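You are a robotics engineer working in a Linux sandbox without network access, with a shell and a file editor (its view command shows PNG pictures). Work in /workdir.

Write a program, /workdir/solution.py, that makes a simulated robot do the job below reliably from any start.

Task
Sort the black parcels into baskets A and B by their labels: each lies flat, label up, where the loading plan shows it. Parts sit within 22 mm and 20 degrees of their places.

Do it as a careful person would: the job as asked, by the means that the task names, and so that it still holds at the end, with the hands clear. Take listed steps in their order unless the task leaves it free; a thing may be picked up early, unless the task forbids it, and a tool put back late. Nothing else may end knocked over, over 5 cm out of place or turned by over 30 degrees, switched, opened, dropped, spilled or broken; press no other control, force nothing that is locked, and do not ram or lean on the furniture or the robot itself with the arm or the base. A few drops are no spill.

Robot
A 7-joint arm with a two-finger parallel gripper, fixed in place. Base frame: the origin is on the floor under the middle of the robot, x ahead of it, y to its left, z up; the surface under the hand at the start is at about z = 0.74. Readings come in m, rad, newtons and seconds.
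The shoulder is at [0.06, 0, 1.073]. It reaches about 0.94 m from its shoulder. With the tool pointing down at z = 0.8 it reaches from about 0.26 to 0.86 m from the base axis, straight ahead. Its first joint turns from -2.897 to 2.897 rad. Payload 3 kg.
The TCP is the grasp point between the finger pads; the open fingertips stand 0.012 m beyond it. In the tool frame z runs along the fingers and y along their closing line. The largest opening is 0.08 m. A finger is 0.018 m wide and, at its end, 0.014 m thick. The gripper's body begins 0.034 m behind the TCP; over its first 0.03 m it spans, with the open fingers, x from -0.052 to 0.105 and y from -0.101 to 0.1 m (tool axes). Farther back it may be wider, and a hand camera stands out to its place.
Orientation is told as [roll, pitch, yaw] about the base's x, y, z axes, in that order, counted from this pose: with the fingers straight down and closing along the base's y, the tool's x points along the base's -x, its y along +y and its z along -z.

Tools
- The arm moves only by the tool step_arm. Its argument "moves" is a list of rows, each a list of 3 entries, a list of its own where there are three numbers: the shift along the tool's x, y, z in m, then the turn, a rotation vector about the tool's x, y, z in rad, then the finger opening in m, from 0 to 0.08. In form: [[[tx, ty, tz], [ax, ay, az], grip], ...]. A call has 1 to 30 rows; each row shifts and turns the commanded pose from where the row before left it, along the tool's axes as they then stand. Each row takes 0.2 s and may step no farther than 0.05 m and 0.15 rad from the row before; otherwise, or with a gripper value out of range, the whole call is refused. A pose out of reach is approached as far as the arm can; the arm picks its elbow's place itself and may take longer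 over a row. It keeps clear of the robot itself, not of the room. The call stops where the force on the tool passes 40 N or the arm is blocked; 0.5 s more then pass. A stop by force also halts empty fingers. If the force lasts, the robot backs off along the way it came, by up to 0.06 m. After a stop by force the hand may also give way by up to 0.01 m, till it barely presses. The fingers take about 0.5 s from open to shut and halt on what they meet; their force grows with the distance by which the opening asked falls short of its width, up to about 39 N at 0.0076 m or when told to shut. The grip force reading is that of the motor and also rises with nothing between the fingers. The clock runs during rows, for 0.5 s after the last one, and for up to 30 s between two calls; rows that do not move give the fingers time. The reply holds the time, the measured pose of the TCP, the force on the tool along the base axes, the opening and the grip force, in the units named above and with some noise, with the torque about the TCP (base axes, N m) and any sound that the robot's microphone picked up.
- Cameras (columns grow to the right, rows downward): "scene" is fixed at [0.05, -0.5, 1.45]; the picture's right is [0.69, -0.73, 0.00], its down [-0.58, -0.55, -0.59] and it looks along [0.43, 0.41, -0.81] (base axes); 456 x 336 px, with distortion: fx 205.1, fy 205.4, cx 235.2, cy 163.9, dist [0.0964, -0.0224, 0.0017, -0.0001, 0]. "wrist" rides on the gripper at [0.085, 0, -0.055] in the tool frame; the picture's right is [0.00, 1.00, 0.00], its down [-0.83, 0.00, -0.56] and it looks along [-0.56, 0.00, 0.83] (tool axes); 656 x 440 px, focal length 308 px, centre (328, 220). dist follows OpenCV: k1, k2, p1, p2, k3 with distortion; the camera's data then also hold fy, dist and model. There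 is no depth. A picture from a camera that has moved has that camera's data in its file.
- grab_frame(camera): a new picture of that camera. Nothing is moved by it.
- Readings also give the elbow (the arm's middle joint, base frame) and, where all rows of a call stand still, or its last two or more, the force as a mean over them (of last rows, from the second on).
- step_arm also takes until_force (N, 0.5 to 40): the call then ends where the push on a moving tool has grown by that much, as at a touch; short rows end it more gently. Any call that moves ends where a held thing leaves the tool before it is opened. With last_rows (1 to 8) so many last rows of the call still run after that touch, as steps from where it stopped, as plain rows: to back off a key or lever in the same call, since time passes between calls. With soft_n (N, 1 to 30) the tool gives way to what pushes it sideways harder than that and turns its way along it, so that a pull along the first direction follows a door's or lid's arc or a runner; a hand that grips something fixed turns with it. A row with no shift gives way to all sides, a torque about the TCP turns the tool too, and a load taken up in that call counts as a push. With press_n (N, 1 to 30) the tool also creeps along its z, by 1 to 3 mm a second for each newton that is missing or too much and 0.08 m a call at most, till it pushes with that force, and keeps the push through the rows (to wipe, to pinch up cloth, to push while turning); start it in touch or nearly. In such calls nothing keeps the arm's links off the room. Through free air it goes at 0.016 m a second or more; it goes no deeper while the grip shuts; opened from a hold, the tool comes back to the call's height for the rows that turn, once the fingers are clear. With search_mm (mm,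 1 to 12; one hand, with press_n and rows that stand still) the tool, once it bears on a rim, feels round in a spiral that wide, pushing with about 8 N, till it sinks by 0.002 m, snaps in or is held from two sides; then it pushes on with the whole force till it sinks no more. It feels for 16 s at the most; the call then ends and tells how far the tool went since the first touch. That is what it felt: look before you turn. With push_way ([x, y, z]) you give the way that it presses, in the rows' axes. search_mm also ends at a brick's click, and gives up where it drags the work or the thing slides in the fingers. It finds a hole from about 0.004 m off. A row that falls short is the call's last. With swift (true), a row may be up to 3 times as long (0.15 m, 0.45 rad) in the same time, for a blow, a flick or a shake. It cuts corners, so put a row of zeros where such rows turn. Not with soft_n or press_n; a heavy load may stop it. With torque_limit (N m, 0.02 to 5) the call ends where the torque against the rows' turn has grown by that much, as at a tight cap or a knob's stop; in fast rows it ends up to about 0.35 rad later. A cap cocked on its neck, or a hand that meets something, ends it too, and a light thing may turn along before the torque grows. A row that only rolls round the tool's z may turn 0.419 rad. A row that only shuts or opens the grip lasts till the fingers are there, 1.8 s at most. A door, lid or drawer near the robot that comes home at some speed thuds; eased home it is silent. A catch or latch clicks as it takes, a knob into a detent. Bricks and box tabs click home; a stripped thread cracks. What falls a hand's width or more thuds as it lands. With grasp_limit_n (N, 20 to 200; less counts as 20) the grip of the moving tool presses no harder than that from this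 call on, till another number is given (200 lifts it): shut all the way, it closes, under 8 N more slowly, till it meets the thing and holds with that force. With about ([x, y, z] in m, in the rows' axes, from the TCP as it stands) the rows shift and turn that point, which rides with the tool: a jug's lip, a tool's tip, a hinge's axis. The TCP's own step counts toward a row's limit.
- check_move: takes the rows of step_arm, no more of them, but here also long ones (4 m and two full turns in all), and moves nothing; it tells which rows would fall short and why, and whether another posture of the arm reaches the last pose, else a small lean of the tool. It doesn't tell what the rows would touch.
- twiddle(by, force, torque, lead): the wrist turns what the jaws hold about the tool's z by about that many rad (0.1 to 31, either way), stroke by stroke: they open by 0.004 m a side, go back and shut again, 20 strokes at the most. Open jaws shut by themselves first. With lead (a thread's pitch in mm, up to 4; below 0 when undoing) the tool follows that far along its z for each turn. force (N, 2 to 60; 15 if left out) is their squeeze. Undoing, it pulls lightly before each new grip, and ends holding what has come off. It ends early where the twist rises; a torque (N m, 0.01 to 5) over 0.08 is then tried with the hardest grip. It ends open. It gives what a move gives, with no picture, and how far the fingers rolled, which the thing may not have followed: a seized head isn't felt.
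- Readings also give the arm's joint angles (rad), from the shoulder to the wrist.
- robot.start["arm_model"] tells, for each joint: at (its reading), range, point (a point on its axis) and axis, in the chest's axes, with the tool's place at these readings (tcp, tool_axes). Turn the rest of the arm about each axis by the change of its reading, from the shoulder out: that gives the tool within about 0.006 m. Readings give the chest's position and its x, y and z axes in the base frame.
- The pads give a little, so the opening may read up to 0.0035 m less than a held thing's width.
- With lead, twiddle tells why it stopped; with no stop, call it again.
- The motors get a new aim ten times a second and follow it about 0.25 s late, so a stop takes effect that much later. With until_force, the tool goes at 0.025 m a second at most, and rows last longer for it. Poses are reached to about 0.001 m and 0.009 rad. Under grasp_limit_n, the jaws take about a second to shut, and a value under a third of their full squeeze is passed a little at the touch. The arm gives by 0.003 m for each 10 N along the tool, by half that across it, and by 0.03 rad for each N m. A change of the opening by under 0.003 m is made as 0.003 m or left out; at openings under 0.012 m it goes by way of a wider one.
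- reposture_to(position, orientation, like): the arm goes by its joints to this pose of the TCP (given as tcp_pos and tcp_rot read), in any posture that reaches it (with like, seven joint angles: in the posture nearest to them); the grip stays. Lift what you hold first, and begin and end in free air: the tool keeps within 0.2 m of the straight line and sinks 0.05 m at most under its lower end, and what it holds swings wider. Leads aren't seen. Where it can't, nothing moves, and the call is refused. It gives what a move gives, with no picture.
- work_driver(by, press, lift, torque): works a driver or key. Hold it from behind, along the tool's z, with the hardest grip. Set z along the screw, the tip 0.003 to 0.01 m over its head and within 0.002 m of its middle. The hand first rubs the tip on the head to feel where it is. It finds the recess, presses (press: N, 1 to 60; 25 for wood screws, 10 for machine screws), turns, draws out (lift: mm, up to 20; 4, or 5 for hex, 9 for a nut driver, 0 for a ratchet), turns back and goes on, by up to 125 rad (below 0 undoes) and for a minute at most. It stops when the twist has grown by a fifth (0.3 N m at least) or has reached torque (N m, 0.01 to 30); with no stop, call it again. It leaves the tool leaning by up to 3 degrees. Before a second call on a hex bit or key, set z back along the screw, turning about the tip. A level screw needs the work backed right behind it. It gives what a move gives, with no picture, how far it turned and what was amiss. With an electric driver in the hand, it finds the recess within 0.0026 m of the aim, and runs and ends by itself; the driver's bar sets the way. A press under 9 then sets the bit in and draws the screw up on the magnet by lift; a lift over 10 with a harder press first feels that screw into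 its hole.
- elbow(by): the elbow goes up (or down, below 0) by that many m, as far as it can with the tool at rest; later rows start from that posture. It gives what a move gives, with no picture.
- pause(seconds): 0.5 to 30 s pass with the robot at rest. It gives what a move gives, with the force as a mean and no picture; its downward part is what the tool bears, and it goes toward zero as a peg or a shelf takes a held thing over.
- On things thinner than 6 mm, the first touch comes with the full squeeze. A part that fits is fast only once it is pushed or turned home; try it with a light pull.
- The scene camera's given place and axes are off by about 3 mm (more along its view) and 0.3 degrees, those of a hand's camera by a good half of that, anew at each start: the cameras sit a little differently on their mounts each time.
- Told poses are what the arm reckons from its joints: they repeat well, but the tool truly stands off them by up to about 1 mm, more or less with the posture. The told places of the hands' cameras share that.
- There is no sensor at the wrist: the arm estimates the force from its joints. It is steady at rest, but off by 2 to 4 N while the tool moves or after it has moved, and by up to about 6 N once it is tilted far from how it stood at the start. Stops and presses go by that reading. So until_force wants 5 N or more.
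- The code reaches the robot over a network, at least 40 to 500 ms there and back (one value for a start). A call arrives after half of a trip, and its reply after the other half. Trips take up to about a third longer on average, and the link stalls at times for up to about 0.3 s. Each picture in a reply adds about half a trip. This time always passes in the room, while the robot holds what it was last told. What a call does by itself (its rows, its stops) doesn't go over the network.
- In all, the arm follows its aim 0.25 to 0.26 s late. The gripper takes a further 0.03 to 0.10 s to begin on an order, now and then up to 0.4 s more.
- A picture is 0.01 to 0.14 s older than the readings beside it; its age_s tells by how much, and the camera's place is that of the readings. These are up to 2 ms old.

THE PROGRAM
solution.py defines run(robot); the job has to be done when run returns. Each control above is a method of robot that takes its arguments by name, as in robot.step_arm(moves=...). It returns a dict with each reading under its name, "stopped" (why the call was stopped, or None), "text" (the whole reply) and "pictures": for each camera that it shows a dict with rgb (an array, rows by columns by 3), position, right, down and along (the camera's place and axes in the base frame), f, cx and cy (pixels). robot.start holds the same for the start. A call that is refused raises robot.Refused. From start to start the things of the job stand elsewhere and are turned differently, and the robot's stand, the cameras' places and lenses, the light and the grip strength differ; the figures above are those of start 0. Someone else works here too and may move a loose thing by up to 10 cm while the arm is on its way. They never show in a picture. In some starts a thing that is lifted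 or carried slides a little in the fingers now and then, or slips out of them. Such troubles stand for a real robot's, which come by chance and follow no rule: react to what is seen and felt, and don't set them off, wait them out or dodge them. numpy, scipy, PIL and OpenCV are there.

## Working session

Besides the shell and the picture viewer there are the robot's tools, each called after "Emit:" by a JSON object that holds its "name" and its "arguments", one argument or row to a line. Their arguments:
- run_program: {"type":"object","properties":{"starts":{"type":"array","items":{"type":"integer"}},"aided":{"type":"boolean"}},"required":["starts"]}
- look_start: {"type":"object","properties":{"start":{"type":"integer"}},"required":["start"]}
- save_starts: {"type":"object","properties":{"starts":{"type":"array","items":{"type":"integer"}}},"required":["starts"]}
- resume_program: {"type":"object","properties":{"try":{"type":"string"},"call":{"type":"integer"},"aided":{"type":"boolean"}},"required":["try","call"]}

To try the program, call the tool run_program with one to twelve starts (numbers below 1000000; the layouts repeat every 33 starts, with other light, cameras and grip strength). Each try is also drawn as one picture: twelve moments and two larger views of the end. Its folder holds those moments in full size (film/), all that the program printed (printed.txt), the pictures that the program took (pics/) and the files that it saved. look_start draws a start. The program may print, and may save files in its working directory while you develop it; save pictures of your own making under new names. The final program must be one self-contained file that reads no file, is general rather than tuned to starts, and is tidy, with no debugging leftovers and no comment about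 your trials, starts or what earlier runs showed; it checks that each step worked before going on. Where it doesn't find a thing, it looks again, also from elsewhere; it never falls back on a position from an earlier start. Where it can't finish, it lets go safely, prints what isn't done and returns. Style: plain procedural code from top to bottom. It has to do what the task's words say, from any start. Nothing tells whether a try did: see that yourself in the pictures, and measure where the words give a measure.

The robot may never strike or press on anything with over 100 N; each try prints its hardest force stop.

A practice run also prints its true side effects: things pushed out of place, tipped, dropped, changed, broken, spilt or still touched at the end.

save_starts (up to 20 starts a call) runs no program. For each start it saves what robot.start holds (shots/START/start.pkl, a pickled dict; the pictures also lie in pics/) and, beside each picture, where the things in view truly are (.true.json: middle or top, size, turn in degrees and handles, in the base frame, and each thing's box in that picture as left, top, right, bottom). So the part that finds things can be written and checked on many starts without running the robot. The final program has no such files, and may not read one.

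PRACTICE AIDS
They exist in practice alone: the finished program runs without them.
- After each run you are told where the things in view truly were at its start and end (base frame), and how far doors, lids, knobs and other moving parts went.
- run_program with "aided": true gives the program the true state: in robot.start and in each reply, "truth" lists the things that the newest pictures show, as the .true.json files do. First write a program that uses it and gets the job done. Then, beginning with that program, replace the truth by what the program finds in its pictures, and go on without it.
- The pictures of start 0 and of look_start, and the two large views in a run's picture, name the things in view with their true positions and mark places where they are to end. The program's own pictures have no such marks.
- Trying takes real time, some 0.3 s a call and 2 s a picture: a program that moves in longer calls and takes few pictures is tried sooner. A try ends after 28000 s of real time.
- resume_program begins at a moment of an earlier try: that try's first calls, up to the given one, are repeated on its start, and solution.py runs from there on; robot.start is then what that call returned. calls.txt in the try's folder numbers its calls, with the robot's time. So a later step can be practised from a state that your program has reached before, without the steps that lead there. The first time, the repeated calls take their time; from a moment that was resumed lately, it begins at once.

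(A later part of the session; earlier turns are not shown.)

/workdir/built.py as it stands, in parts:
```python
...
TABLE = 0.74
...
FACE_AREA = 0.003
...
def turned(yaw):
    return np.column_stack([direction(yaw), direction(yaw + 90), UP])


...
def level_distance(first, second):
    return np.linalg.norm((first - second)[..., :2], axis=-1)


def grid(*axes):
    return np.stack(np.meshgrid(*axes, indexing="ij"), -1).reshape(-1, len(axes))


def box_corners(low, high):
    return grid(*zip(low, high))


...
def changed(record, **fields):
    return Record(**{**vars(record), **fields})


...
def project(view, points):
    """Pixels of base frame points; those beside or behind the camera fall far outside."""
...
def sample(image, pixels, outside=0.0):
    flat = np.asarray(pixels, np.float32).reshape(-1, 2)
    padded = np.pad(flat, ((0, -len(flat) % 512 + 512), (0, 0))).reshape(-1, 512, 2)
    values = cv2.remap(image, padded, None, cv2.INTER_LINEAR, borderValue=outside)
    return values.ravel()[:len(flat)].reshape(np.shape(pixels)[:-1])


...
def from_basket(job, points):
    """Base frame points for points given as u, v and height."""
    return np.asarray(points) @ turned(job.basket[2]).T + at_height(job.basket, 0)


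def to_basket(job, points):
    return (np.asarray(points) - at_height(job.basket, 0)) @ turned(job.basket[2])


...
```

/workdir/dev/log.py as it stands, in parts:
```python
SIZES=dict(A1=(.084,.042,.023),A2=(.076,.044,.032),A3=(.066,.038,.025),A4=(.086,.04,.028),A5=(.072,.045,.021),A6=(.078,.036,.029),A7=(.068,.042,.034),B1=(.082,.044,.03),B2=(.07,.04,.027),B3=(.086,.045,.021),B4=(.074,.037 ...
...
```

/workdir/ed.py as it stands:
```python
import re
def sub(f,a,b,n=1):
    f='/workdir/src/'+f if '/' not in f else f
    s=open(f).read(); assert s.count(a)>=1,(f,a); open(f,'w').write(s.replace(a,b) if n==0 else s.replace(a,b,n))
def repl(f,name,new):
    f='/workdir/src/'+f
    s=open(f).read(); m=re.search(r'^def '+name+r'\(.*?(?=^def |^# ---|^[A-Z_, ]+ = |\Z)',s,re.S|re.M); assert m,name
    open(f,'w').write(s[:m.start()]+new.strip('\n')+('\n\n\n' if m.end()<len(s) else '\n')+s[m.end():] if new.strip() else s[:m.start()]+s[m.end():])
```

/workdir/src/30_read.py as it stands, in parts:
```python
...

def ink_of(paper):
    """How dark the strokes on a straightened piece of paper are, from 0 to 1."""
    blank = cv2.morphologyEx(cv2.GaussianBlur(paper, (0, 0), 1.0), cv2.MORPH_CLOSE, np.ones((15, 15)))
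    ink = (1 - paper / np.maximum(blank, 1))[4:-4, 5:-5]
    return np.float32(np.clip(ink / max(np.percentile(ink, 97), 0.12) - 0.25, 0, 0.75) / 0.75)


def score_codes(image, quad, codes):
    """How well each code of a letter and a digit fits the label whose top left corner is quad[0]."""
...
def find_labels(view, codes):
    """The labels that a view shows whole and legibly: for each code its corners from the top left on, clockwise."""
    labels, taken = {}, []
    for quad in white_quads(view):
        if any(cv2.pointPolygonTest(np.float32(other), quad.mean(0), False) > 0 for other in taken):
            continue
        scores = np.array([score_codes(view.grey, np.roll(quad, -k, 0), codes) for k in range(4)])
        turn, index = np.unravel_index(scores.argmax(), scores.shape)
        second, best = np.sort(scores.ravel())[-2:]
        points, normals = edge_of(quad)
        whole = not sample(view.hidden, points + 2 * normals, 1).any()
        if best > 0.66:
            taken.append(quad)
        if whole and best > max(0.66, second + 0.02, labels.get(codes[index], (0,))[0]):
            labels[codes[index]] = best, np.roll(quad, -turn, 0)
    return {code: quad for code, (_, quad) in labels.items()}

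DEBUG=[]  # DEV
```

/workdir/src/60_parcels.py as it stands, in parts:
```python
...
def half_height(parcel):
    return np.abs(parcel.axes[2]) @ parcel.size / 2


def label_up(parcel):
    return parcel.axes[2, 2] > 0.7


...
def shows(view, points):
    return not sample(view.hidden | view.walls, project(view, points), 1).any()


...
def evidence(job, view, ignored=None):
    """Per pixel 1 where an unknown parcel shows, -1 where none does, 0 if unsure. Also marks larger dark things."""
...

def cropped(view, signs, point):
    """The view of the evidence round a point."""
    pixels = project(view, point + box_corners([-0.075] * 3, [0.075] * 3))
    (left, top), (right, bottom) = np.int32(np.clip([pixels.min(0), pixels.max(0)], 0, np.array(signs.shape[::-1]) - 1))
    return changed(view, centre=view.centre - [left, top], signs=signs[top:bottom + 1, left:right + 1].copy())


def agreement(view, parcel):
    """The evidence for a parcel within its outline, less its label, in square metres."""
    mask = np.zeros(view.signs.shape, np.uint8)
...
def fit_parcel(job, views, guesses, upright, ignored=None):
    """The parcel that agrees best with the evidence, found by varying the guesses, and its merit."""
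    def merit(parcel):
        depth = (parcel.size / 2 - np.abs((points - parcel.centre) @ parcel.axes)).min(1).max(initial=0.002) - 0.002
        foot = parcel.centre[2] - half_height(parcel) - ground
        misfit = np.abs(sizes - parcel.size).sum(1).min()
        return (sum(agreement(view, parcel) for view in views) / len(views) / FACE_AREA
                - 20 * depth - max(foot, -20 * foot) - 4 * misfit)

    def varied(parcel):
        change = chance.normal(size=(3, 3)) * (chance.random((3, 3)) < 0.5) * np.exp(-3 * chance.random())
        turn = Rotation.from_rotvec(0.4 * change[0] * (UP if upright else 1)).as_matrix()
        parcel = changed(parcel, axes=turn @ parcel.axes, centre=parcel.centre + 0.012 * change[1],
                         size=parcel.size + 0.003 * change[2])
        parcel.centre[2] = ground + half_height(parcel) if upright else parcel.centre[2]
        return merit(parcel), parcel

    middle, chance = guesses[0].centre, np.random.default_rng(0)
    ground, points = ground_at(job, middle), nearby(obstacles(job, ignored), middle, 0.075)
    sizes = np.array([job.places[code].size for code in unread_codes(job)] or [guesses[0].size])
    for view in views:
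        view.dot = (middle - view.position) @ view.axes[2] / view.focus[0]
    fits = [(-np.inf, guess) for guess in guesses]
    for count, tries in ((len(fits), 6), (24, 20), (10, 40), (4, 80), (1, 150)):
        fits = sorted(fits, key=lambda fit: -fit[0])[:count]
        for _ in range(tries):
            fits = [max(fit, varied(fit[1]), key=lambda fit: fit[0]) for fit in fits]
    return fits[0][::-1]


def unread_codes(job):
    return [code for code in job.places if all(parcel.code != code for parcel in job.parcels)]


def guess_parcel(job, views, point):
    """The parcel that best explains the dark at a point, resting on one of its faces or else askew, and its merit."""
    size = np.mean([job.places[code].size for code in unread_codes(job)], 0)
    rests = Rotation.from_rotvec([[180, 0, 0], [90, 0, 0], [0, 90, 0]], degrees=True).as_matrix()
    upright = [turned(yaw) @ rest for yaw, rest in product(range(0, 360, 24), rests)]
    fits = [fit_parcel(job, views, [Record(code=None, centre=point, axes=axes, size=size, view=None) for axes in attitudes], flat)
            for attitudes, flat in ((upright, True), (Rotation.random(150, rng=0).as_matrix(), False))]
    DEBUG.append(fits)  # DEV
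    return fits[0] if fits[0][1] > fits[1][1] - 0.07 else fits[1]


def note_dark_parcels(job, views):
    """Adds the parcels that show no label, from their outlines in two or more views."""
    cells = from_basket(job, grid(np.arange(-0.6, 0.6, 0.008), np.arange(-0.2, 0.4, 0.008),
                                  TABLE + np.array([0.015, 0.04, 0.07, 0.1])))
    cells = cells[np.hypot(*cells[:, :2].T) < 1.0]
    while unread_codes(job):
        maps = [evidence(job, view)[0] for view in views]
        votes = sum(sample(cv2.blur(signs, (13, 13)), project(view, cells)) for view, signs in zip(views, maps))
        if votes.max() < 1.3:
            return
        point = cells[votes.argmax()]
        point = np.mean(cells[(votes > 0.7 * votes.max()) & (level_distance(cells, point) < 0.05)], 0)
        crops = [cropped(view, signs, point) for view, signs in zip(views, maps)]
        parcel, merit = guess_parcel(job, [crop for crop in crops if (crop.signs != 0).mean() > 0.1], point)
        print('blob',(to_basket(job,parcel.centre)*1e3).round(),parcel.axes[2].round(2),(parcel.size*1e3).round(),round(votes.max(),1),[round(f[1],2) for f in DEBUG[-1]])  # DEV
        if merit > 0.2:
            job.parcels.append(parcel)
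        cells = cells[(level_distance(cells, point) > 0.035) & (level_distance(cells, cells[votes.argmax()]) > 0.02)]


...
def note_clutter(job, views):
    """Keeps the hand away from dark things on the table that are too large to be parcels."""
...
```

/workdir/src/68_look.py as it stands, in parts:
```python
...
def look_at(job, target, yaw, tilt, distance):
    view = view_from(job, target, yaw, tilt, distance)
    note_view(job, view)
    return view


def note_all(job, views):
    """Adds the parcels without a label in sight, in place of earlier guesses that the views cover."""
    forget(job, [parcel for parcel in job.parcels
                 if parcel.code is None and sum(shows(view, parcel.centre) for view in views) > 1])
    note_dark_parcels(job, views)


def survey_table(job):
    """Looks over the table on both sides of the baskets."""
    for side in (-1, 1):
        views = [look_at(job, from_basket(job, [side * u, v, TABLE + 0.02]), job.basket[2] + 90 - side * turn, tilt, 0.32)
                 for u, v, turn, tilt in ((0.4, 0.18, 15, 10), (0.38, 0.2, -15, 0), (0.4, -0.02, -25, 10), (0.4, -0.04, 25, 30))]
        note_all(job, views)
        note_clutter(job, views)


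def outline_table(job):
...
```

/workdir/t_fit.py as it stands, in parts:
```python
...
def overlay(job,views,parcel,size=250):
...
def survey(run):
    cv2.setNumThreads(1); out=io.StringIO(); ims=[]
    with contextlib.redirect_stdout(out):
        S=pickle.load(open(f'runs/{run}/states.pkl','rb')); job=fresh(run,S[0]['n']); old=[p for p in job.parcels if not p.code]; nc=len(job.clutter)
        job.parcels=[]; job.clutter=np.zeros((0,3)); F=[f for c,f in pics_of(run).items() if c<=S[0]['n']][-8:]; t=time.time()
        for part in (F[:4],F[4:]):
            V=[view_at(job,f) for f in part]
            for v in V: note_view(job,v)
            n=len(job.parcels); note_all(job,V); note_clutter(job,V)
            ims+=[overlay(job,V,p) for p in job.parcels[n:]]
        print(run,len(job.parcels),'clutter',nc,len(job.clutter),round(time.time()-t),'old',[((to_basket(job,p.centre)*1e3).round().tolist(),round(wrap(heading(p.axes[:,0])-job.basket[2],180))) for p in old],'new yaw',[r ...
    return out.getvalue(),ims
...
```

```bash
cd /workdir && export OMP_NUM_THREADS=1; python3 - <<'EOF'
from ed import *
repl('30_read.py','ink_of','''
def ink_of(paper):
    """How dark the strokes on a straightened piece of paper are, from 0 to 1."""
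    paper = np.float32(paper / np.maximum(np.percentile(paper, 75, axis=1, keepdims=True), 1))
    blank = cv2.morphologyEx(cv2.GaussianBlur(paper, (0, 0), 1.0), cv2.MORPH_CLOSE, np.ones((15, 15)))
    ink = (1 - paper / np.maximum(blank, 0.01))[4:-4, 5:-5]
    return np.float32(np.clip(ink / max(np.percentile(ink, 97), 0.12) - 0.25, 0, 0.75) / 0.75)
''')
sub('30_read.py','best > max(0.66, second + 0.02, labels','best > max(0.73, second + 0.03, labels')
F='60_parcels.py'
sub(F,'''        depth = (parcel.size / 2 - np.abs((points - parcel.centre) @ parcel.axes)).min(1).max(initial=0.002) - 0.002
        foot = parcel.centre[2] - half_height(parcel) - ground
        misfit = np.abs(sizes - parcel.size).sum(1).min()
        return (sum(agreement(view, parcel) for view in views) / len(views) / FACE_AREA
                - 20 * depth - max(foot, -20 * foot) - 4 * misfit)
''','''        foot = parcel.centre[2] - half_height(parcel) - ground
        overlap = (parcel.size / 2 - np.abs((points - parcel.centre) @ parcel.axes)).min(1).max(initial=-foot)
        return (sum(agreement(view, parcel) for view in views) / shown / FACE_AREA - 20 * max(abs(overlap) - 0.003, 0)
                - 1.5 * (parcel.centre[2] - ground) - 8 * np.abs(sizes - parcel.size).sum(1).min())
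''')
sub(F,'''    for view in views:
        view.dot = (middle - view.position) @ view.axes[2] / view.focus[0]
''','''    shown = max(sum(view.shown for view in views), min(len(views), 2))
''')
repl(F,'cropped','''
def cropped(view, signs, point):
    """The view of the evidence round a point, with the size of its pixels there and how much of the spot it shows."""
    spot = project(view, point + grid(*[[-0.02, 0, 0.02]] * 3))
    pixels = project(view, point + box_corners([-0.075] * 3, [0.075] * 3))
    (left, top), (right, bottom) = np.int32(np.clip([pixels.min(0), pixels.max(0)], 0, np.array(signs.shape[::-1]) - 1))
    return changed(view, centre=view.centre - [left, top], signs=signs[top:bottom + 1, left:right + 1].copy(),
                   dot=(point - view.position) @ view.axes[2] / view.focus[0], shown=1 - sample(view.hidden, spot, 1).mean())
''')
repl(F,'guess_parcel','''
def guess_parcel(job, views, point):
    """The parcel that best explains the dark at a point, resting on one of its faces or else askew, and its merit."""
    def fit_from(attitudes, upright):
        return fit_parcel(job, views, [Record(code=None, centre=point, axes=axes, size=size, view=None)
                                       for axes in attitudes], upright)

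    size = np.mean([job.places[code].size for code in unread_codes(job)], 0)
    rests = Rotation.from_rotvec([[180, 0, 0], [90, 0, 0], [0, 90, 0], [0, 0, 0]], degrees=True).as_matrix()
    parcel, merit = fit_from([turned(yaw) @ rest for yaw, rest in product(range(0, 360, 24), rests)], True)
    askew = fit_from(Rotation.random(150, rng=0).as_matrix(), False)
    DEBUG.append([(parcel,merit),askew])  # DEV
    if label_up(parcel):
        parcel.axes = parcel.axes * [1, -1, -1]
    return (parcel, merit) if merit > askew[1] - 0.07 else askew
''')
repl(F,'note_dark_parcels','''
def in_work_area(job, points):
    u, v, _ = to_basket(job, points).T
    return (np.abs(u) < 0.6) & (v > -0.19) & (v < 0.4) & (level_distance(points, job.shoulder) < 0.98)


def note_dark_parcels(job, views):
    """Adds the parcels that show no label, from their outlines in two or more views."""
    cells = grid(np.arange(-1, 1.1, 0.008), np.arange(-1, 1, 0.008), TABLE + np.array([0.015, 0.04, 0.07, 0.1]))
    cells = cells[in_work_area(job, cells)]
    while unread_codes(job):
        maps = [evidence(job, view)[0] for view in views]
        votes = sum(sample(cv2.blur(signs, (13, 13)), project(view, cells)) for view, signs in zip(views, maps))
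        if votes.max() < 1.3:
            return
        near = level_distance(cells, cells[votes.argmax()]) < 0.045
        point = np.mean(cells[near & (votes > 0.7 * votes.max())], 0)
        crops = [cropped(view, signs, point) for view, signs in zip(views, maps)]
        parcel, merit = guess_parcel(job, [crop for crop in crops if crop.shown > 0.1], point)
        print('blob',(to_basket(job,parcel.centre)*1e3).round(),parcel.axes[2].round(2),(parcel.size*1e3).round(),round(votes.max(),1),[round(float(f[1]),2) for f in DEBUG[-1]])  # DEV
        if merit > 0.15 and in_work_area(job, parcel.centre):
            job.parcels.append(parcel)
        cells = cells[~near]
''')
repl('68_look.py','survey_table','''
def survey_table(job):
    """Looks over the table on both sides of the baskets."""
    lookouts = ((0.4, 0.18, 15, 10), (0.38, 0.2, -15, 0), (0.4, -0.02, -25, 10), (0.4, -0.04, 25, 30))
    views = [look_at(job, from_basket(job, [side * u, v, TABLE + 0.02]), job.basket[2] + 90 - side * turn, tilt, 0.32)
             for side, (u, v, turn, tilt) in product((-1, 1), lookouts)]
    note_all(job, views)
    note_clutter(job, views)
''')
sub('/workdir/t_fit.py','for part in (F[:4],F[4:]):','for part in (F,):')
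sub('/workdir/t_fit.py','ims+=[overlay(job,V,p) for p in job.parcels[n:]]','ims+=[overlay(job,V[:4] if to_basket(job,p.centre)[0]<0 else V[4:],p) for p in job.parcels[n:]]')
sub('/workdir/t_fit.py',"job.parcels=[]; job.clutter","[setattr(p,'label',None) or p.size.__setitem__(2,.027) for p in job.places.values()]; job.parcels=[]; job.clutter")
sub('/workdir/t_fit.py',"'clutter',nc,len(job.clutter)","'clutter',nc,len(job.clutter),np.round([to_basket(job,job.clutter).min(0)[:2],to_basket(job,job.clutter).max(0)[:2]],2).tolist(),'H',[round((p.size[2]-SIZES[c][2])*1e3) for c,p in job.places.items()]")
EOF
python3 t_fit.py 012_start0 012_start1 012_start10 012_start4 012_start5 012_start7 011_start2 011_start3 011_start6
```

```text
blob [319.  50. 753.] [ 0.  0. -1.] [64. 36. 26.] 4.0 [0.67, 0.67]
blob [-435.  -31.  753.] [ 0.  0. -1.] [74. 37. 27.] 2.0 [0.68, 0.61]
012_start0 13 clutter 644 1764 [[-0.7, -0.2], [0.58, 0.44]] H [0, -1, -3, 6, 1, -3, 2, 6, -3, 3, 0, 1, -2] 4 old [([-436.0, -31.0, 753.0], -83), ([318.0, 50.0, 752.0], 86)] new yaw [85, -82]
blob [320.  45. 753.] [ 0.  0. -1.] [65. 35. 27.] 4.0 [0.65, 0.62]
blob [-449.   40.  754.] [ 0.  0. -1.] [74. 35. 27.] 2.6 [0.43, 0.37]
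012_start1 13 clutter 721 1414 [[-0.71, -0.2], [0.58, 0.45]] H [0, -2, -5, 6, -2, -4, 2, 0, -3, -1, 0, 1, -2] 4 old [([-450.0, 40.0, 753.0], 73), ([350.0, 131.0, 753.0], 25), ([320.0, 46.0, 753.0], 77)] new yaw [78, 73]
blob [354.  59. 753.] [ 0.  0. -1.] [66. 37. 27.] 4.0 [0.68, 0.64]
blob [-421.  -26.  753.] [ 0.  0. -1.] [66. 37. 27.] 2.0 [0.43, 0.35]
blob [ 310. -215.  754.] [ 0.  0. -1.] [67. 38. 27.] 1.7 [0.35, 0.42]
012_start10 13 clutter 819 1813 [[-0.71, -0.2], [0.58, 0.45]] H [1, -2, -2, 2, 0, -1, 2, 2, -2, 2, 0, 1, -2] 5 old [([-422.0, -24.0, 753.0], -67), ([353.0, 61.0, 751.0], 67)] new yaw [70, -66]
blob [368.  17. 753.] [ 0.  0. -1.] [64. 38. 26.] 2.9 [0.57, 0.55]
blob [-458.   -6.  753.] [ 0.  0. -1.] [64. 34. 27.] 2.0 [0.22, 0.22]
blob [565. 112. 757.] [0. 1. 0.] [64. 33. 21.] 1.5 [-0.09, -0.04]
012_start4 13 clutter 693 1400 [[-0.71, -0.03], [0.58, 0.45]] H [1, -2, -5, 6, -2, 1, 2, 0, -3, 0, 0, 1, -1] 5 old [([-459.0, -1.0, 752.0], -88), ([-459.0, -1.0, 752.0], -88)] new yaw [58, -88]
blob [-394.   59.  754.] [ 0.  0. -1.] [74. 38. 27.] 4.0 [0.77, 0.75]
blob [296.  15. 753.] [ 0.  0. -1.] [66. 34. 27.] 3.0 [0.68, 0.63]
blob [-149.  256.  777.] [-0.31  0.78  0.55] [64. 38. 27.] 2.0 [-0.09, -0.0]
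012_start5 13 clutter 644 1687 [[-0.7, -0.2], [0.58, 0.45]] H [0, 1, -2, 6, -1, 1, 2, 1, -1, 3, -1, 1, -1] 5 old [([-395.0, 60.0, 753.0], -88), ([295.0, 16.0, 752.0], 85)] new yaw [-88, 84]
blob [288.  29. 754.] [ 0.  0. -1.] [64. 34. 27.] 3.0 [0.67, 0.66]
blob [-419.   -9.  753.] [ 0.  0. -1.] [72. 36. 27.] 2.0 [0.54, 0.46]
012_start7 13 clutter 749 1281 [[-0.73, -0.15], [0.58, 0.45]] H [-1, 1, -5, 6, -4, 3, 2, 6, -3, 3, 0, 1, -1] 4 old [([-420.0, -8.0, 753.0], 84), ([287.0, 29.0, 752.0], 86)] new yaw [84, 86]
blob [-461.   21.  754.] [ 0.  0. -1.] [73. 37. 27.] 2.6 [0.49, 0.45]
blob [296. -21. 754.] [ 0.  0. -1.] [65. 35. 27.] 2.0 [0.58, 0.49]
011_start2 13 clutter 581 1057 [[-0.7, -0.02], [0.57, 0.42]] H [4, -2, -2, 6, -1, -2, 2, 0, -1, 3, 1, 1, -4] 4 old [([-461.0, 21.0, 752.0], -67), ([295.0, -20.0, 753.0], -83)] new yaw [-67, -83]
blob [-430.   24.  753.] [ 0.  0. -1.] [72. 36. 27.] 3.0 [0.64, 0.63]
blob [322.   0. 754.] [ 0.  0. -1.] [64. 35. 27.] 2.0 [0.65, 0.55]
blob [-118.  367.  758.] [0. 1. 0.] [64. 35. 27.] 1.6 [-0.03, -0.02]
011_start3 13 clutter 595 1183 [[-0.69, -0.2], [0.58, 0.44]] H [0, -2, -5, 6, 0, -4, 2, 0, -3, 3, 0, -3, 1] 5 old [([-431.0, 25.0, 753.0], -55), ([322.0, 1.0, 753.0], 62)] new yaw [-55, 61]
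blob [343.  21. 753.] [ 0.  0. -1.] [65. 38. 27.] 3.4 [0.57, 0.5]
blob [-468.  -30.  753.] [ 0.  0. -1.] [74. 36. 27.] 2.0 [0.38, 0.35]
011_start6 13 clutter 812 1358 [[-0.71, -0.03], [0.58, 0.45]] H [4, -1, -2, 0, 1, -2, 2, 0, -3, 1, 1, 1, -1] 4 old [([-469.0, -29.0, 753.0], 56), ([343.0, 21.0, 753.0], 85)] new yaw [85, 57]
```

```bash
cd /workdir && ls && wc -l src/*.py && cat build.sh && cat src/10_head.py src/20_geom.py
```

```text
build.sh
built.py
collect.py
data
dev
ed.py
exp_base.py
lg.sh
lib.py
pic.py
pics
runs
sheet.py
shots
solution.py
src
src_bak1
start0
t_1.py
t_b.py
t_basket0.py
t_cal.py
t_col.py
t_dark.py
t_dbg.py
t_fit.py
t_lab.py
t_lab2.py
t_lab3.py
t_lab4.py
t_lay.py
t_meas.py
t_p.py
t_q.py
t_r.py
t_rand.py
t_reach.py
t_rim.py
t_s.py
t_sim.py
t_state.py
util.py
v
   65 src/10_head.py
  184 src/20_geom.py
  112 src/30_read.py
  107 src/40_arm.py
  103 src/50_baskets.py
   75 src/55_plan.py
  255 src/60_parcels.py
  108 src/65_room.py
  154 src/68_look.py
  296 src/70_steps.py
  185 src/80_act.py
   67 src/90_main.py
 1711 total
#!/bin/bash
# build.sh dev | final
cd /workdir
if [ "$1" = final ]; then cat src/*.py | grep -v '# DEV$' | python3 -c "import sys,re;print(re.sub(r'\n{4,}','\n\n\n',sys.stdin.read()).rstrip())" > solution.py
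else cat src/*.py dev/log.py > solution.py; fi
python3 -c "import ast;ast.parse(open('solution.py').read())"; python3 -m pyflakes solution.py 2>/dev/null; wc -l solution.py
"""Sorts the black parcels into baskets A and B as the loading plan shows them.

The robot finds the baskets, reads the plan and surveys the table with its hand
camera. It then loads one parcel after the other, end rows first. The hand is too
wide to reach the ends of a basket, so a parcel for an end row is set down in the
middle and pushed home. A parcel that cannot be gripped is dragged clear, and one
whose label is not up is turned over in quarter turns.

Lengths are in metres and angles in degrees.
"""
from functools import partial
from itertools import islice, permutations, product
from types import SimpleNamespace as Record

import cv2
import numpy as np
from scipy.optimize import least_squares
from scipy.spatial import KDTree
from scipy.spatial.transform import Rotation

TABLE = 0.74
UP = np.array([0.0, 0.0, 1.0])

# The two baskets stand side by side. In their frame u runs across both of them to
# the right, v away from the robot and the origin lies on the table between them.
BASKET_PITCH = 0.245
BASKET_FLOOR = TABLE + 0.003
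BASKET_TOP = TABLE + 0.089
RIM_EDGE = TABLE + 0.078
RIM_HALF = np.array([0.119, 0.153])
MOUTH_HALF = np.array([0.109, 0.136])
FLOOR_HALF = np.array([0.097, 0.126])
BASKET_CORNER = 0.03
HAND_PLAY = np.array([0.047, 0.027])
END_ROW = 0.05

ARM_LENGTH = 0.72
CAMERA_ON_TOOL = np.array([0.085, 0.0, -0.055])
SIGHT_LINE = np.array([-0.42, 0.0, 0.908])
TOOL_DOWN = np.diag([-1.0, 1.0, -1.0])
FINGER_TIP = 0.012
FINGER_THICK = 0.0145
FINGER_TAPER = 0.12
FINGER_HALF = 0.009
FINGER_PARTS = [(-0.007, FINGER_TIP, 0.016), (-0.02, -0.007, 0.019), (-0.034, -0.02, 0.027)]
RELEASE_PLAY = 0.006
STAND_OFF = 0.045
WIDEST = 0.08
GRIP_FORCE = 22

NEIGHBOURHOOD = 0.24
STEPS_PER_PARCEL = 8
USUAL_HEIGHT = 0.027
FACE_AREA = 0.003
CLUTTER_TOP = TABLE + 0.08
ALL_CODES = [letter + digit for letter in "AB" for digit in "123456789"]


class Mishap(Exception):
    """A step did not go as planned."""


class Replan(Exception):
    """A closer look has shown that a step has to be planned anew."""


# ---------------------------------------------------------------- geometry

def wrap(angle, period=360):
    return (angle + period / 2) % period - period / 2


def heading(vector):
    return np.degrees(np.arctan2(vector[1], vector[0]))


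def direction(yaw):
    return np.array([np.cos(np.radians(yaw)), np.sin(np.radians(yaw)), 0.0])


def turned(yaw):
    return np.column_stack([direction(yaw), direction(yaw + 90), UP])


def unit(vector):
    return vector / np.maximum(np.linalg.norm(vector, axis=-1, keepdims=True), 1e-12)


def at_height(points, z):
    points = np.asarray(points)[..., :2]
    return np.concatenate([points, np.full_like(points[..., :1], z, float)], -1)


def level_distance(first, second):
    return np.linalg.norm((first - second)[..., :2], axis=-1)


def grid(*axes):
    return np.stack(np.meshgrid(*axes, indexing="ij"), -1).reshape(-1, len(axes))


def box_corners(low, high):
    return grid(*zip(low, high))


def box_surface(half, step):
    axes = [np.linspace(-h, h, int(2 * h / step) + 2) for h in half]
    points = grid(*axes)
    return points[(np.abs(points) > np.asarray(half) - 1e-9).any(1)]


def rounded_outline(half, radius, step):
    """Points along a rectangle with rounded corners, and their outward normals."""
    core = np.asarray(half) - radius
    points, normals = [], []
    for axis, sign in product((0, 1), (-1, 1)):
        for along in np.arange(-core[1 - axis], core[1 - axis], step):
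            points.append(np.roll([sign * core[axis], along], axis))
            normals.append(np.roll([sign, 0.0], axis))
    for angle in np.arange(1, 360, np.degrees(step / radius)):
        normals.append(direction(angle)[:2])
        points.append(np.sign(normals[-1]) * core)
    return np.array(points) + radius * np.array(normals), np.array(normals)


def changed(record, **fields):
    return Record(**{**vars(record), **fields})


# ---------------------------------------------------------------- pictures

def make_view(picture):
    """A picture with its camera. Blocked marks what the hand covers, hidden where no parcel can show."""
    rgb = np.asarray(picture["rgb"], np.float32)
    smooth = cv2.GaussianBlur(rgb, (0, 0), 0.8)
    bright = smooth.max(-1) + 8
    hue = (smooth[..., 1] - np.maximum(smooth[..., 0], smooth[..., 2])) / bright
    hue -= np.median(np.append(hue[hue < 0.08], 0))
    return Record(
        position=np.array(picture["position"], float),
        axes=np.array([picture[key] for key in ("right", "down", "along")], float),
        focus=np.array([picture["f"], picture.get("fy", picture["f"])]),
        centre=np.array([picture["cx"], picture["cy"]]) - 0.5,
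        distortion=picture.get("dist"),
        grey=rgb[..., :2].mean(-1), bright=bright, hue=hue, green=hue * bright,
        blocked=np.zeros(hue.shape, np.uint8), hidden=np.zeros(hue.shape, np.uint8))


def project(view, points):
    """Pixels of base frame points; those beside or behind the camera fall far outside."""
    local = (np.asarray(points) - view.position) @ view.axes.T
    flat = local[..., :2] / np.maximum(local[..., 2:], 1e-3)
    if view.distortion is not None:
        square = np.minimum((flat ** 2).sum(-1, keepdims=True), 4.0)
        flat = flat * (1 + view.distortion[0] * square + view.distortion[1] * square ** 2)
    return np.clip(view.centre + view.focus * flat, -2e4, 2e4)


def corrected(view, fix):
    """The view as taken by a camera that is shifted and turned a little on its mount."""
    axes = Rotation.from_rotvec(fix[3:]).as_matrix() @ view.axes
    return changed(view, position=view.position + fix[:3] @ view.axes, axes=axes)


def silhouette(view, points):
    """The part of the picture that the convex hull of the points fills."""
    mask = np.zeros(view.grey.shape, np.uint8)
    points = points[(points - view.position) @ view.axes[2] > 0.01]
    if len(points) > 2:
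        cv2.fillConvexPoly(mask, cv2.convexHull(np.int32(np.rint(project(view, points)))), 1)
    return mask


def outlines_of(mask, speck):
    """Outlines of a mask's parts without specks and threads, the largest first."""
    mask = cv2.morphologyEx(np.uint8(mask), cv2.MORPH_OPEN, np.ones((speck, speck)))
    outlines = cv2.findContours(mask, cv2.RETR_EXTERNAL, cv2.CHAIN_APPROX_NONE)[0]
    return sorted((outline[:, 0] for outline in outlines), key=cv2.contourArea, reverse=True)


def rays(view, pixels):
    return (np.asarray(pixels) - view.centre) / view.focus @ view.axes[:2] + view.axes[2]


def on_level(view, pixels, z):
    sight = rays(view, pixels)
    return view.position + sight * (z - view.position[2]) / np.minimum(sight[..., 2:], -1e-3)


def sample(image, pixels, outside=0.0):
    flat = np.asarray(pixels, np.float32).reshape(-1, 2)
    padded = np.pad(flat, ((0, -len(flat) % 512 + 512), (0, 0))).reshape(-1, 512, 2)
    values = cv2.remap(image, padded, None, cv2.INTER_LINEAR, borderValue=outside)
    return values.ravel()[:len(flat)].reshape(np.shape(pixels)[:-1])


def triangulate(views, pixels):
    """The points that the views show at these pixels, and by how much the worst line of sight misses."""
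    sight = np.array([unit(rays(view, seen)) for view, seen in zip(views, pixels)])
    across = np.eye(3) - sight[..., :, None] * sight[..., None, :]
    eyes = np.array([view.position for view in views])
    pull = np.einsum("vpij,vj->pi", across, eyes)
    points = np.linalg.solve(across.sum(0) + 1e-9 * np.eye(3), pull[..., None])[..., 0]
    return points, np.linalg.norm(np.cross(points - eyes[:, None], sight), axis=-1).max()


def falling_edges(image, pixels, normals, reach):
    """Where the image falls most steeply along each normal, and the levels on both sides."""
    steps = np.arange(-reach - 2, reach + 2.01, 0.5)
    profile = sample(image, pixels[:, None] + steps[:, None] * normals[:, None])
    fall = np.maximum(profile[:, 2:-6] + profile[:, 3:-5] - profile[:, 5:-3] - profile[:, 6:-2], 1e-3)
    steps = steps[4:-4]
    peak = np.argmax(fall * (1 - 0.4 * (steps / reach) ** 2), axis=1)
    weight = fall ** 2 * (np.abs(steps - steps[peak, None]) < 1.3)
    rows = np.arange(len(peak))
    return (weight @ steps) / weight.sum(1), profile[rows, peak], profile[rows, peak + 8]


def fit_quad(image, outline):
    """The four sharp corners of a bright four-sided patch, clockwise in the picture."""
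    hull = cv2.convexHull(outline).astype(np.float32)
    if len(hull) < 4:
        return None
    quad = cv2.approxPolyN(hull, 4).reshape(-1, 2).astype(float)
    if len(quad) != 4 or cv2.contourArea(outline) < 0.7 * cv2.contourArea(np.float32(quad)):
        return None
    if cv2.contourArea(np.float32(quad), True) < 0:
        quad = quad[::-1]
    for reach in (3.0, 1.5):
        lines = []
        for start, end in zip(quad, np.roll(quad, -1, 0)):
            if np.linalg.norm(end - start) < 6:
                return None
            normals = np.tile(unit(end - start)[::-1] * [1, -1], (16, 1))
            points = np.linspace(start, end, 22)[3:-3]
            points += falling_edges(image, points, normals, reach)[0][:, None] * normals
            dx, dy, x, y = cv2.fitLine(np.float32(points), cv2.DIST_L1, 0, 0.01, 0.01).ravel()
            lines.append([dy, -dx, dx * y - dy * x])
        meet = np.cross(np.roll(lines, 1, 0), lines)
        if np.abs(meet[:, 2]).min() < 0.2:
            return None
        quad = (meet[:, :2] / meet[:, 2:]).astype(float)
    return quad


def straightened(image, quad, width, height):
    frame = np.float32([[0, 0], [width, 0], [width, height], [0, height]]) - 0.5
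    return cv2.warpPerspective(image, cv2.getPerspectiveTransform(np.float32(quad), frame), (width, height))
```

```bash
cd /workdir && cat src/30_read.py src/40_arm.py
```

```text
# ---------------------------------------------------------------- reading

def glyph_shape(ink):
    """Stroke directions of one character over a coarse grid, whatever its place, size and slant."""
    m = cv2.moments(ink)
    if m["m00"] < 1 or m["mu02"] < 1:
        return np.zeros(4 * 6 * 5, np.float32)
    slant = np.clip(m["mu11"] / m["mu02"], -0.3, 0.1)
    tall = np.sqrt(m["mu02"] / m["m00"])
    wide = np.sqrt(max(m["mu20"] - 2 * slant * m["mu11"] + slant ** 2 * m["mu02"], 0) / m["m00"])
    sx, sy = max(wide, 0.4 * tall) / 6.5, tall / 8.5
    warp = np.array([[sx, slant * sy, 0], [0, sy, 0]])
    warp[:, 2] = np.array([m["m10"], m["m01"]]) / m["m00"] - warp[:, :2] @ [14.5, 17.5]
    image = cv2.warpAffine(ink, warp, (30, 36), flags=cv2.INTER_LINEAR | cv2.WARP_INVERSE_MAP)
    dy, dx = np.gradient(cv2.GaussianBlur(image, (0, 0), 1.0))
    strength, angle = np.hypot(dx, dy), np.arctan2(dy, dx)
    planes = np.dstack([strength * np.maximum(np.cos(2 * angle - k * np.pi / 2), 0) for k in range(4)])
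    cells = cv2.resize(cv2.GaussianBlur(np.float32(planes), (0, 0), 1.8), (5, 6), interpolation=cv2.INTER_AREA)
    shape = cells.ravel() ** 0.7
    return unit(shape - shape.mean())


def draw_alphabet():
    """Shapes of the letters and digits in several fonts, weights and slants."""
    alphabet = {}
    fonts = (cv2.FONT_HERSHEY_SIMPLEX, cv2.FONT_HERSHEY_COMPLEX, cv2.FONT_HERSHEY_SCRIPT_SIMPLEX)
    for char, font, weight, slant in product("AB123456789", fonts, (3, 6), (0, 0.15, 0.3)):
        if char.isdigit() or font == cv2.FONT_HERSHEY_SIMPLEX:
            ink = cv2.putText(np.zeros((80, 90), np.uint8), char, (15, 62), font, 2, 255, weight, cv2.LINE_AA)
            ink = cv2.warpAffine(np.float32(ink) / 255, np.float32([[1, -slant, 40 * slant], [0, 1, 0]]), (90, 80))
            alphabet.setdefault(char, []).append(glyph_shape(ink))
    return {char: np.array(shapes) for char, shapes in alphabet.items()}


ALPHABET = draw_alphabet()


def likeness(ink):
    shape = glyph_shape(ink)
    return {char: float((shapes @ shape).max()) for char, shapes in ALPHABET.items()}


def ink_of(paper):
    """How dark the strokes on a straightened piece of paper are, from 0 to 1."""
    paper = np.float32(paper / np.maximum(np.percentile(paper, 75, axis=1, keepdims=True), 1))
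    blank = cv2.morphologyEx(cv2.GaussianBlur(paper, (0, 0), 1.0), cv2.MORPH_CLOSE, np.ones((15, 15)))
    ink = (1 - paper / np.maximum(blank, 0.01))[4:-4, 5:-5]
    return np.float32(np.clip(ink / max(np.percentile(ink, 97), 0.12) - 0.25, 0, 0.75) / 0.75)


def score_codes(image, quad, codes):
    """How well each code of a letter and a digit fits the label whose top left corner is quad[0]."""
    ink = ink_of(straightened(image, quad, 100, 56))
    rows, columns = np.indices(ink.shape)
    cuts = [columns + slant * (rows - 24) - x for slant in (0, 0.1, 0.2) for x in range(38, 58, 2)]
    cut = min(cuts, key=lambda c: (ink * np.exp(-c ** 2 / 12)).sum() + 0.02 * abs(c[24, 47]))
    letter, digit = likeness(ink * (cut < 0)), likeness(ink * (cut >= 0))
    return np.array([(letter[code[0]] + digit[code[1]]) / 2 for code in codes])


def edge_of(quad):
    """Points along a quad's sides and their outward normals."""
    sides = np.roll(quad, -1, 0) - quad
    points = (quad + np.linspace(0.06, 0.94, 12)[:, None, None] * sides).reshape(-1, 2)
    return points, np.tile(unit(sides)[:, ::-1] * [1, -1], (12, 1))


def edge_quality(view, quad):
    """How much of a quad's edge is a sharp step from plain paper to something darker, mostly black."""
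    points, normals = edge_of(quad)
    shift, paper, frame = falling_edges(view.grey, points, normals, 2.0)
    if np.mean(frame < 0.55 * paper) < 0.5:
        return 0.0
    plain = np.clip(1.3 - 4 * np.abs(sample(view.grey, points - 3.5 * normals) / np.median(paper) - 1), 0, 1)
    return np.mean(np.clip(1.2 - np.abs(shift) / 2, 0, 1) * (frame < 0.9 * paper) * (0.3 + 0.7 * plain))


def white_quads(view):
    """The four-sided white patches with dark surroundings, the largest and sharpest first."""
    found = []
    white = np.where(view.hue < 0.1, cv2.GaussianBlur(view.grey, (0, 0), 0.6), 0)
    for level, thread in product(np.percentile(white, 99.5) * np.arange(0.25, 0.95, 0.07), (1, 3)):
        mask = cv2.morphologyEx(np.uint8(white > level), cv2.MORPH_OPEN, np.ones((thread, thread)))
        outlines, tree = cv2.findContours(mask, cv2.RETR_CCOMP, cv2.CHAIN_APPROX_SIMPLE)
        for outline, links in zip(outlines, tree[0] if outlines else ()):
            area = cv2.contourArea(outline)
            quad = fit_quad(view.grey, outline) if links[3] < 0 and 300 < area < 45000 else None
            quality = 0 if quad is None or sample(view.hidden, quad, 1).all() else edge_quality(view, quad)
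            if quality > 0.7:
                found.append((quality + 0.4 * np.log(area), quad))
    return [quad for _, quad in sorted(found, key=lambda entry: -entry[0])]


def find_labels(view, codes):
    """The labels that a view shows whole and legibly: for each code its corners from the top left on, clockwise."""
    labels, taken = {}, []
    for quad in white_quads(view):
        if any(cv2.pointPolygonTest(np.float32(other), quad.mean(0), False) > 0 for other in taken):
            continue
        scores = np.array([score_codes(view.grey, np.roll(quad, -k, 0), codes) for k in range(4)])
        turn, index = np.unravel_index(scores.argmax(), scores.shape)
        second, best = np.sort(scores.ravel())[-2:]
        points, normals = edge_of(quad)
        whole = not sample(view.hidden, points + 2 * normals, 1).any()
        if best > 0.66:
            taken.append(quad)
        if whole and best > max(0.73, second + 0.03, labels.get(codes[index], (0,))[0]):
            labels[codes[index]] = best, np.roll(quad, -turn, 0)
    return {code: quad for code, (_, quad) in labels.items()}

DEBUG=[]  # DEV

# ---------------------------------------------------------------- moving the arm
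# A pose is [x, y, z, yaw, tilt]. At tilt 0 the fingers point down and close across
# direction(yaw), with the camera behind them. A positive tilt raises the camera.

def tool_axes(pose):
    sine, cosine = np.sin(np.radians(pose[4])), np.cos(np.radians(pose[4]))
    return turned(pose[3]) @ np.array([[cosine, 0, sine], [0, 1, 0], [-sine, 0, cosine]]) @ TOOL_DOWN


def make_pose(point, yaw, tilt=0.0):
    """A pose whose yaw is counted the way round that the last joint can follow."""
    middle = heading(point) + 45
    return np.array([*point, middle + wrap(yaw - middle), tilt])


def shifted(pose, shift):
    return pose + np.r_[shift, 0, 0]


def raised(pose, z):
    return shifted(pose, (z - pose[2]) * UP)


def backed_off(pose, distance):
    return shifted(pose, -distance * tool_axes(pose)[:, 2])


def between(start, goal, step, turn):
    """Evenly spaced poses after start, up to and including goal."""
    count = max(np.linalg.norm(goal[:3] - start[:3]) / step, np.linalg.norm(goal[3:] - start[3:]) / turn)
    return np.linspace(start, goal, max(int(np.ceil(count)), 1) + 1)[1:]


def wrist_of(job, pose):
    """Where the wrist joint lies when it is as near to the shoulder as it can be."""
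    forward = tool_axes(pose)[:, 2]
    hub = pose[:3] - 0.207 * forward
    inward = job.shoulder - hub
    return hub + 0.088 * unit(inward - (inward @ forward) * forward)


def in_reach(job, pose, spare=0.0):
    """A quick test of the arm's length and of the last joint's range, with the elbow up."""
    inward = job.shoulder - wrist_of(job, pose)
    stretch = np.linalg.norm(inward)
    if not 0.27 + spare < stretch < ARM_LENGTH - 0.007 - spare:
        return False
    forearm = inward + np.sqrt(ARM_LENGTH ** 2 - stretch ** 2) * unit(np.cross(inward, np.cross(UP, inward)))
    rough = pose[3] - heading(pose)
    return abs(rough + wrap(heading(forearm @ tool_axes(pose)) - rough) - 45) < 172 - 700 * spare


def note_reading(job, reading):
    job.reading = reading
    job.axes = Rotation.from_euler("xyz", reading["tcp_rot"]).as_matrix() @ TOOL_DOWN
    yaw = heading(job.axes[:, 1]) - 90
    tilt = np.degrees(np.arctan2(job.axes[2, 0], -job.axes[2, 2]))
    job.pose = make_pose(reading["tcp_pos"], yaw, tilt)


def rows_through(job, poses, largest_turn=0.14):
    rows, point, axes = [], job.pose[:3], job.axes
    for pose in poses:
        turn = Rotation.from_matrix(axes.T @ tool_axes(pose)).as_rotvec()
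        parts = int(np.linalg.norm(turn) / largest_turn) + 1
        for _ in range(parts):
            rows.append([(axes.T @ (pose[:3] - point) / parts).tolist(), (turn / parts).tolist(), job.opening])
            axes = axes @ Rotation.from_rotvec(turn / parts).as_matrix()
        point = pose[:3]
    return rows


def arm_can_follow(job, path):
    """Asks the robot whether it would get through these poses from where it stands."""
    poses = [pose for start, goal in zip([job.pose, *path], path) for pose in between(start, goal, 1.0, 50)]
    try:
        reply = job.robot.check_move(moves=rows_through(job, poses, 1.0))
    except job.robot.Refused:
        return False
    return "row " not in str(reply.get("would fall short", ""))


def move(job, path, step=0.04, **limits):
    """Goes through the poses in straight lines, resting at each. Tells whether it arrived."""
    poses = []
    for start, goal in zip([job.pose, *path], path):
        poses += [*between(start, goal, step, 7), goal]
    rows = rows_through(job, poses)
    for first in range(0, len(rows), 30):
        note_reading(job, job.robot.step_arm(moves=rows[first:first + 30], **limits))
        if job.reading["stopped"]:
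            return False
    return np.linalg.norm(job.pose[:3] - path[-1][:3]) < 0.005


def feel_towards(job, pose):
    """Goes slowly towards the pose until something is touched. Tells how far was left to go."""
    move(job, [pose], step=0.005, until_force=6)
    return np.linalg.norm(job.pose[:3] - pose[:3])


def set_fingers(job, opening):
    job.opening = float(np.clip(opening, 0, WIDEST))
    still = [[0, 0, 0], [0, 0, 0], job.opening]
    note_reading(job, job.robot.step_arm(moves=[still], grasp_limit_n=GRIP_FORCE))
```

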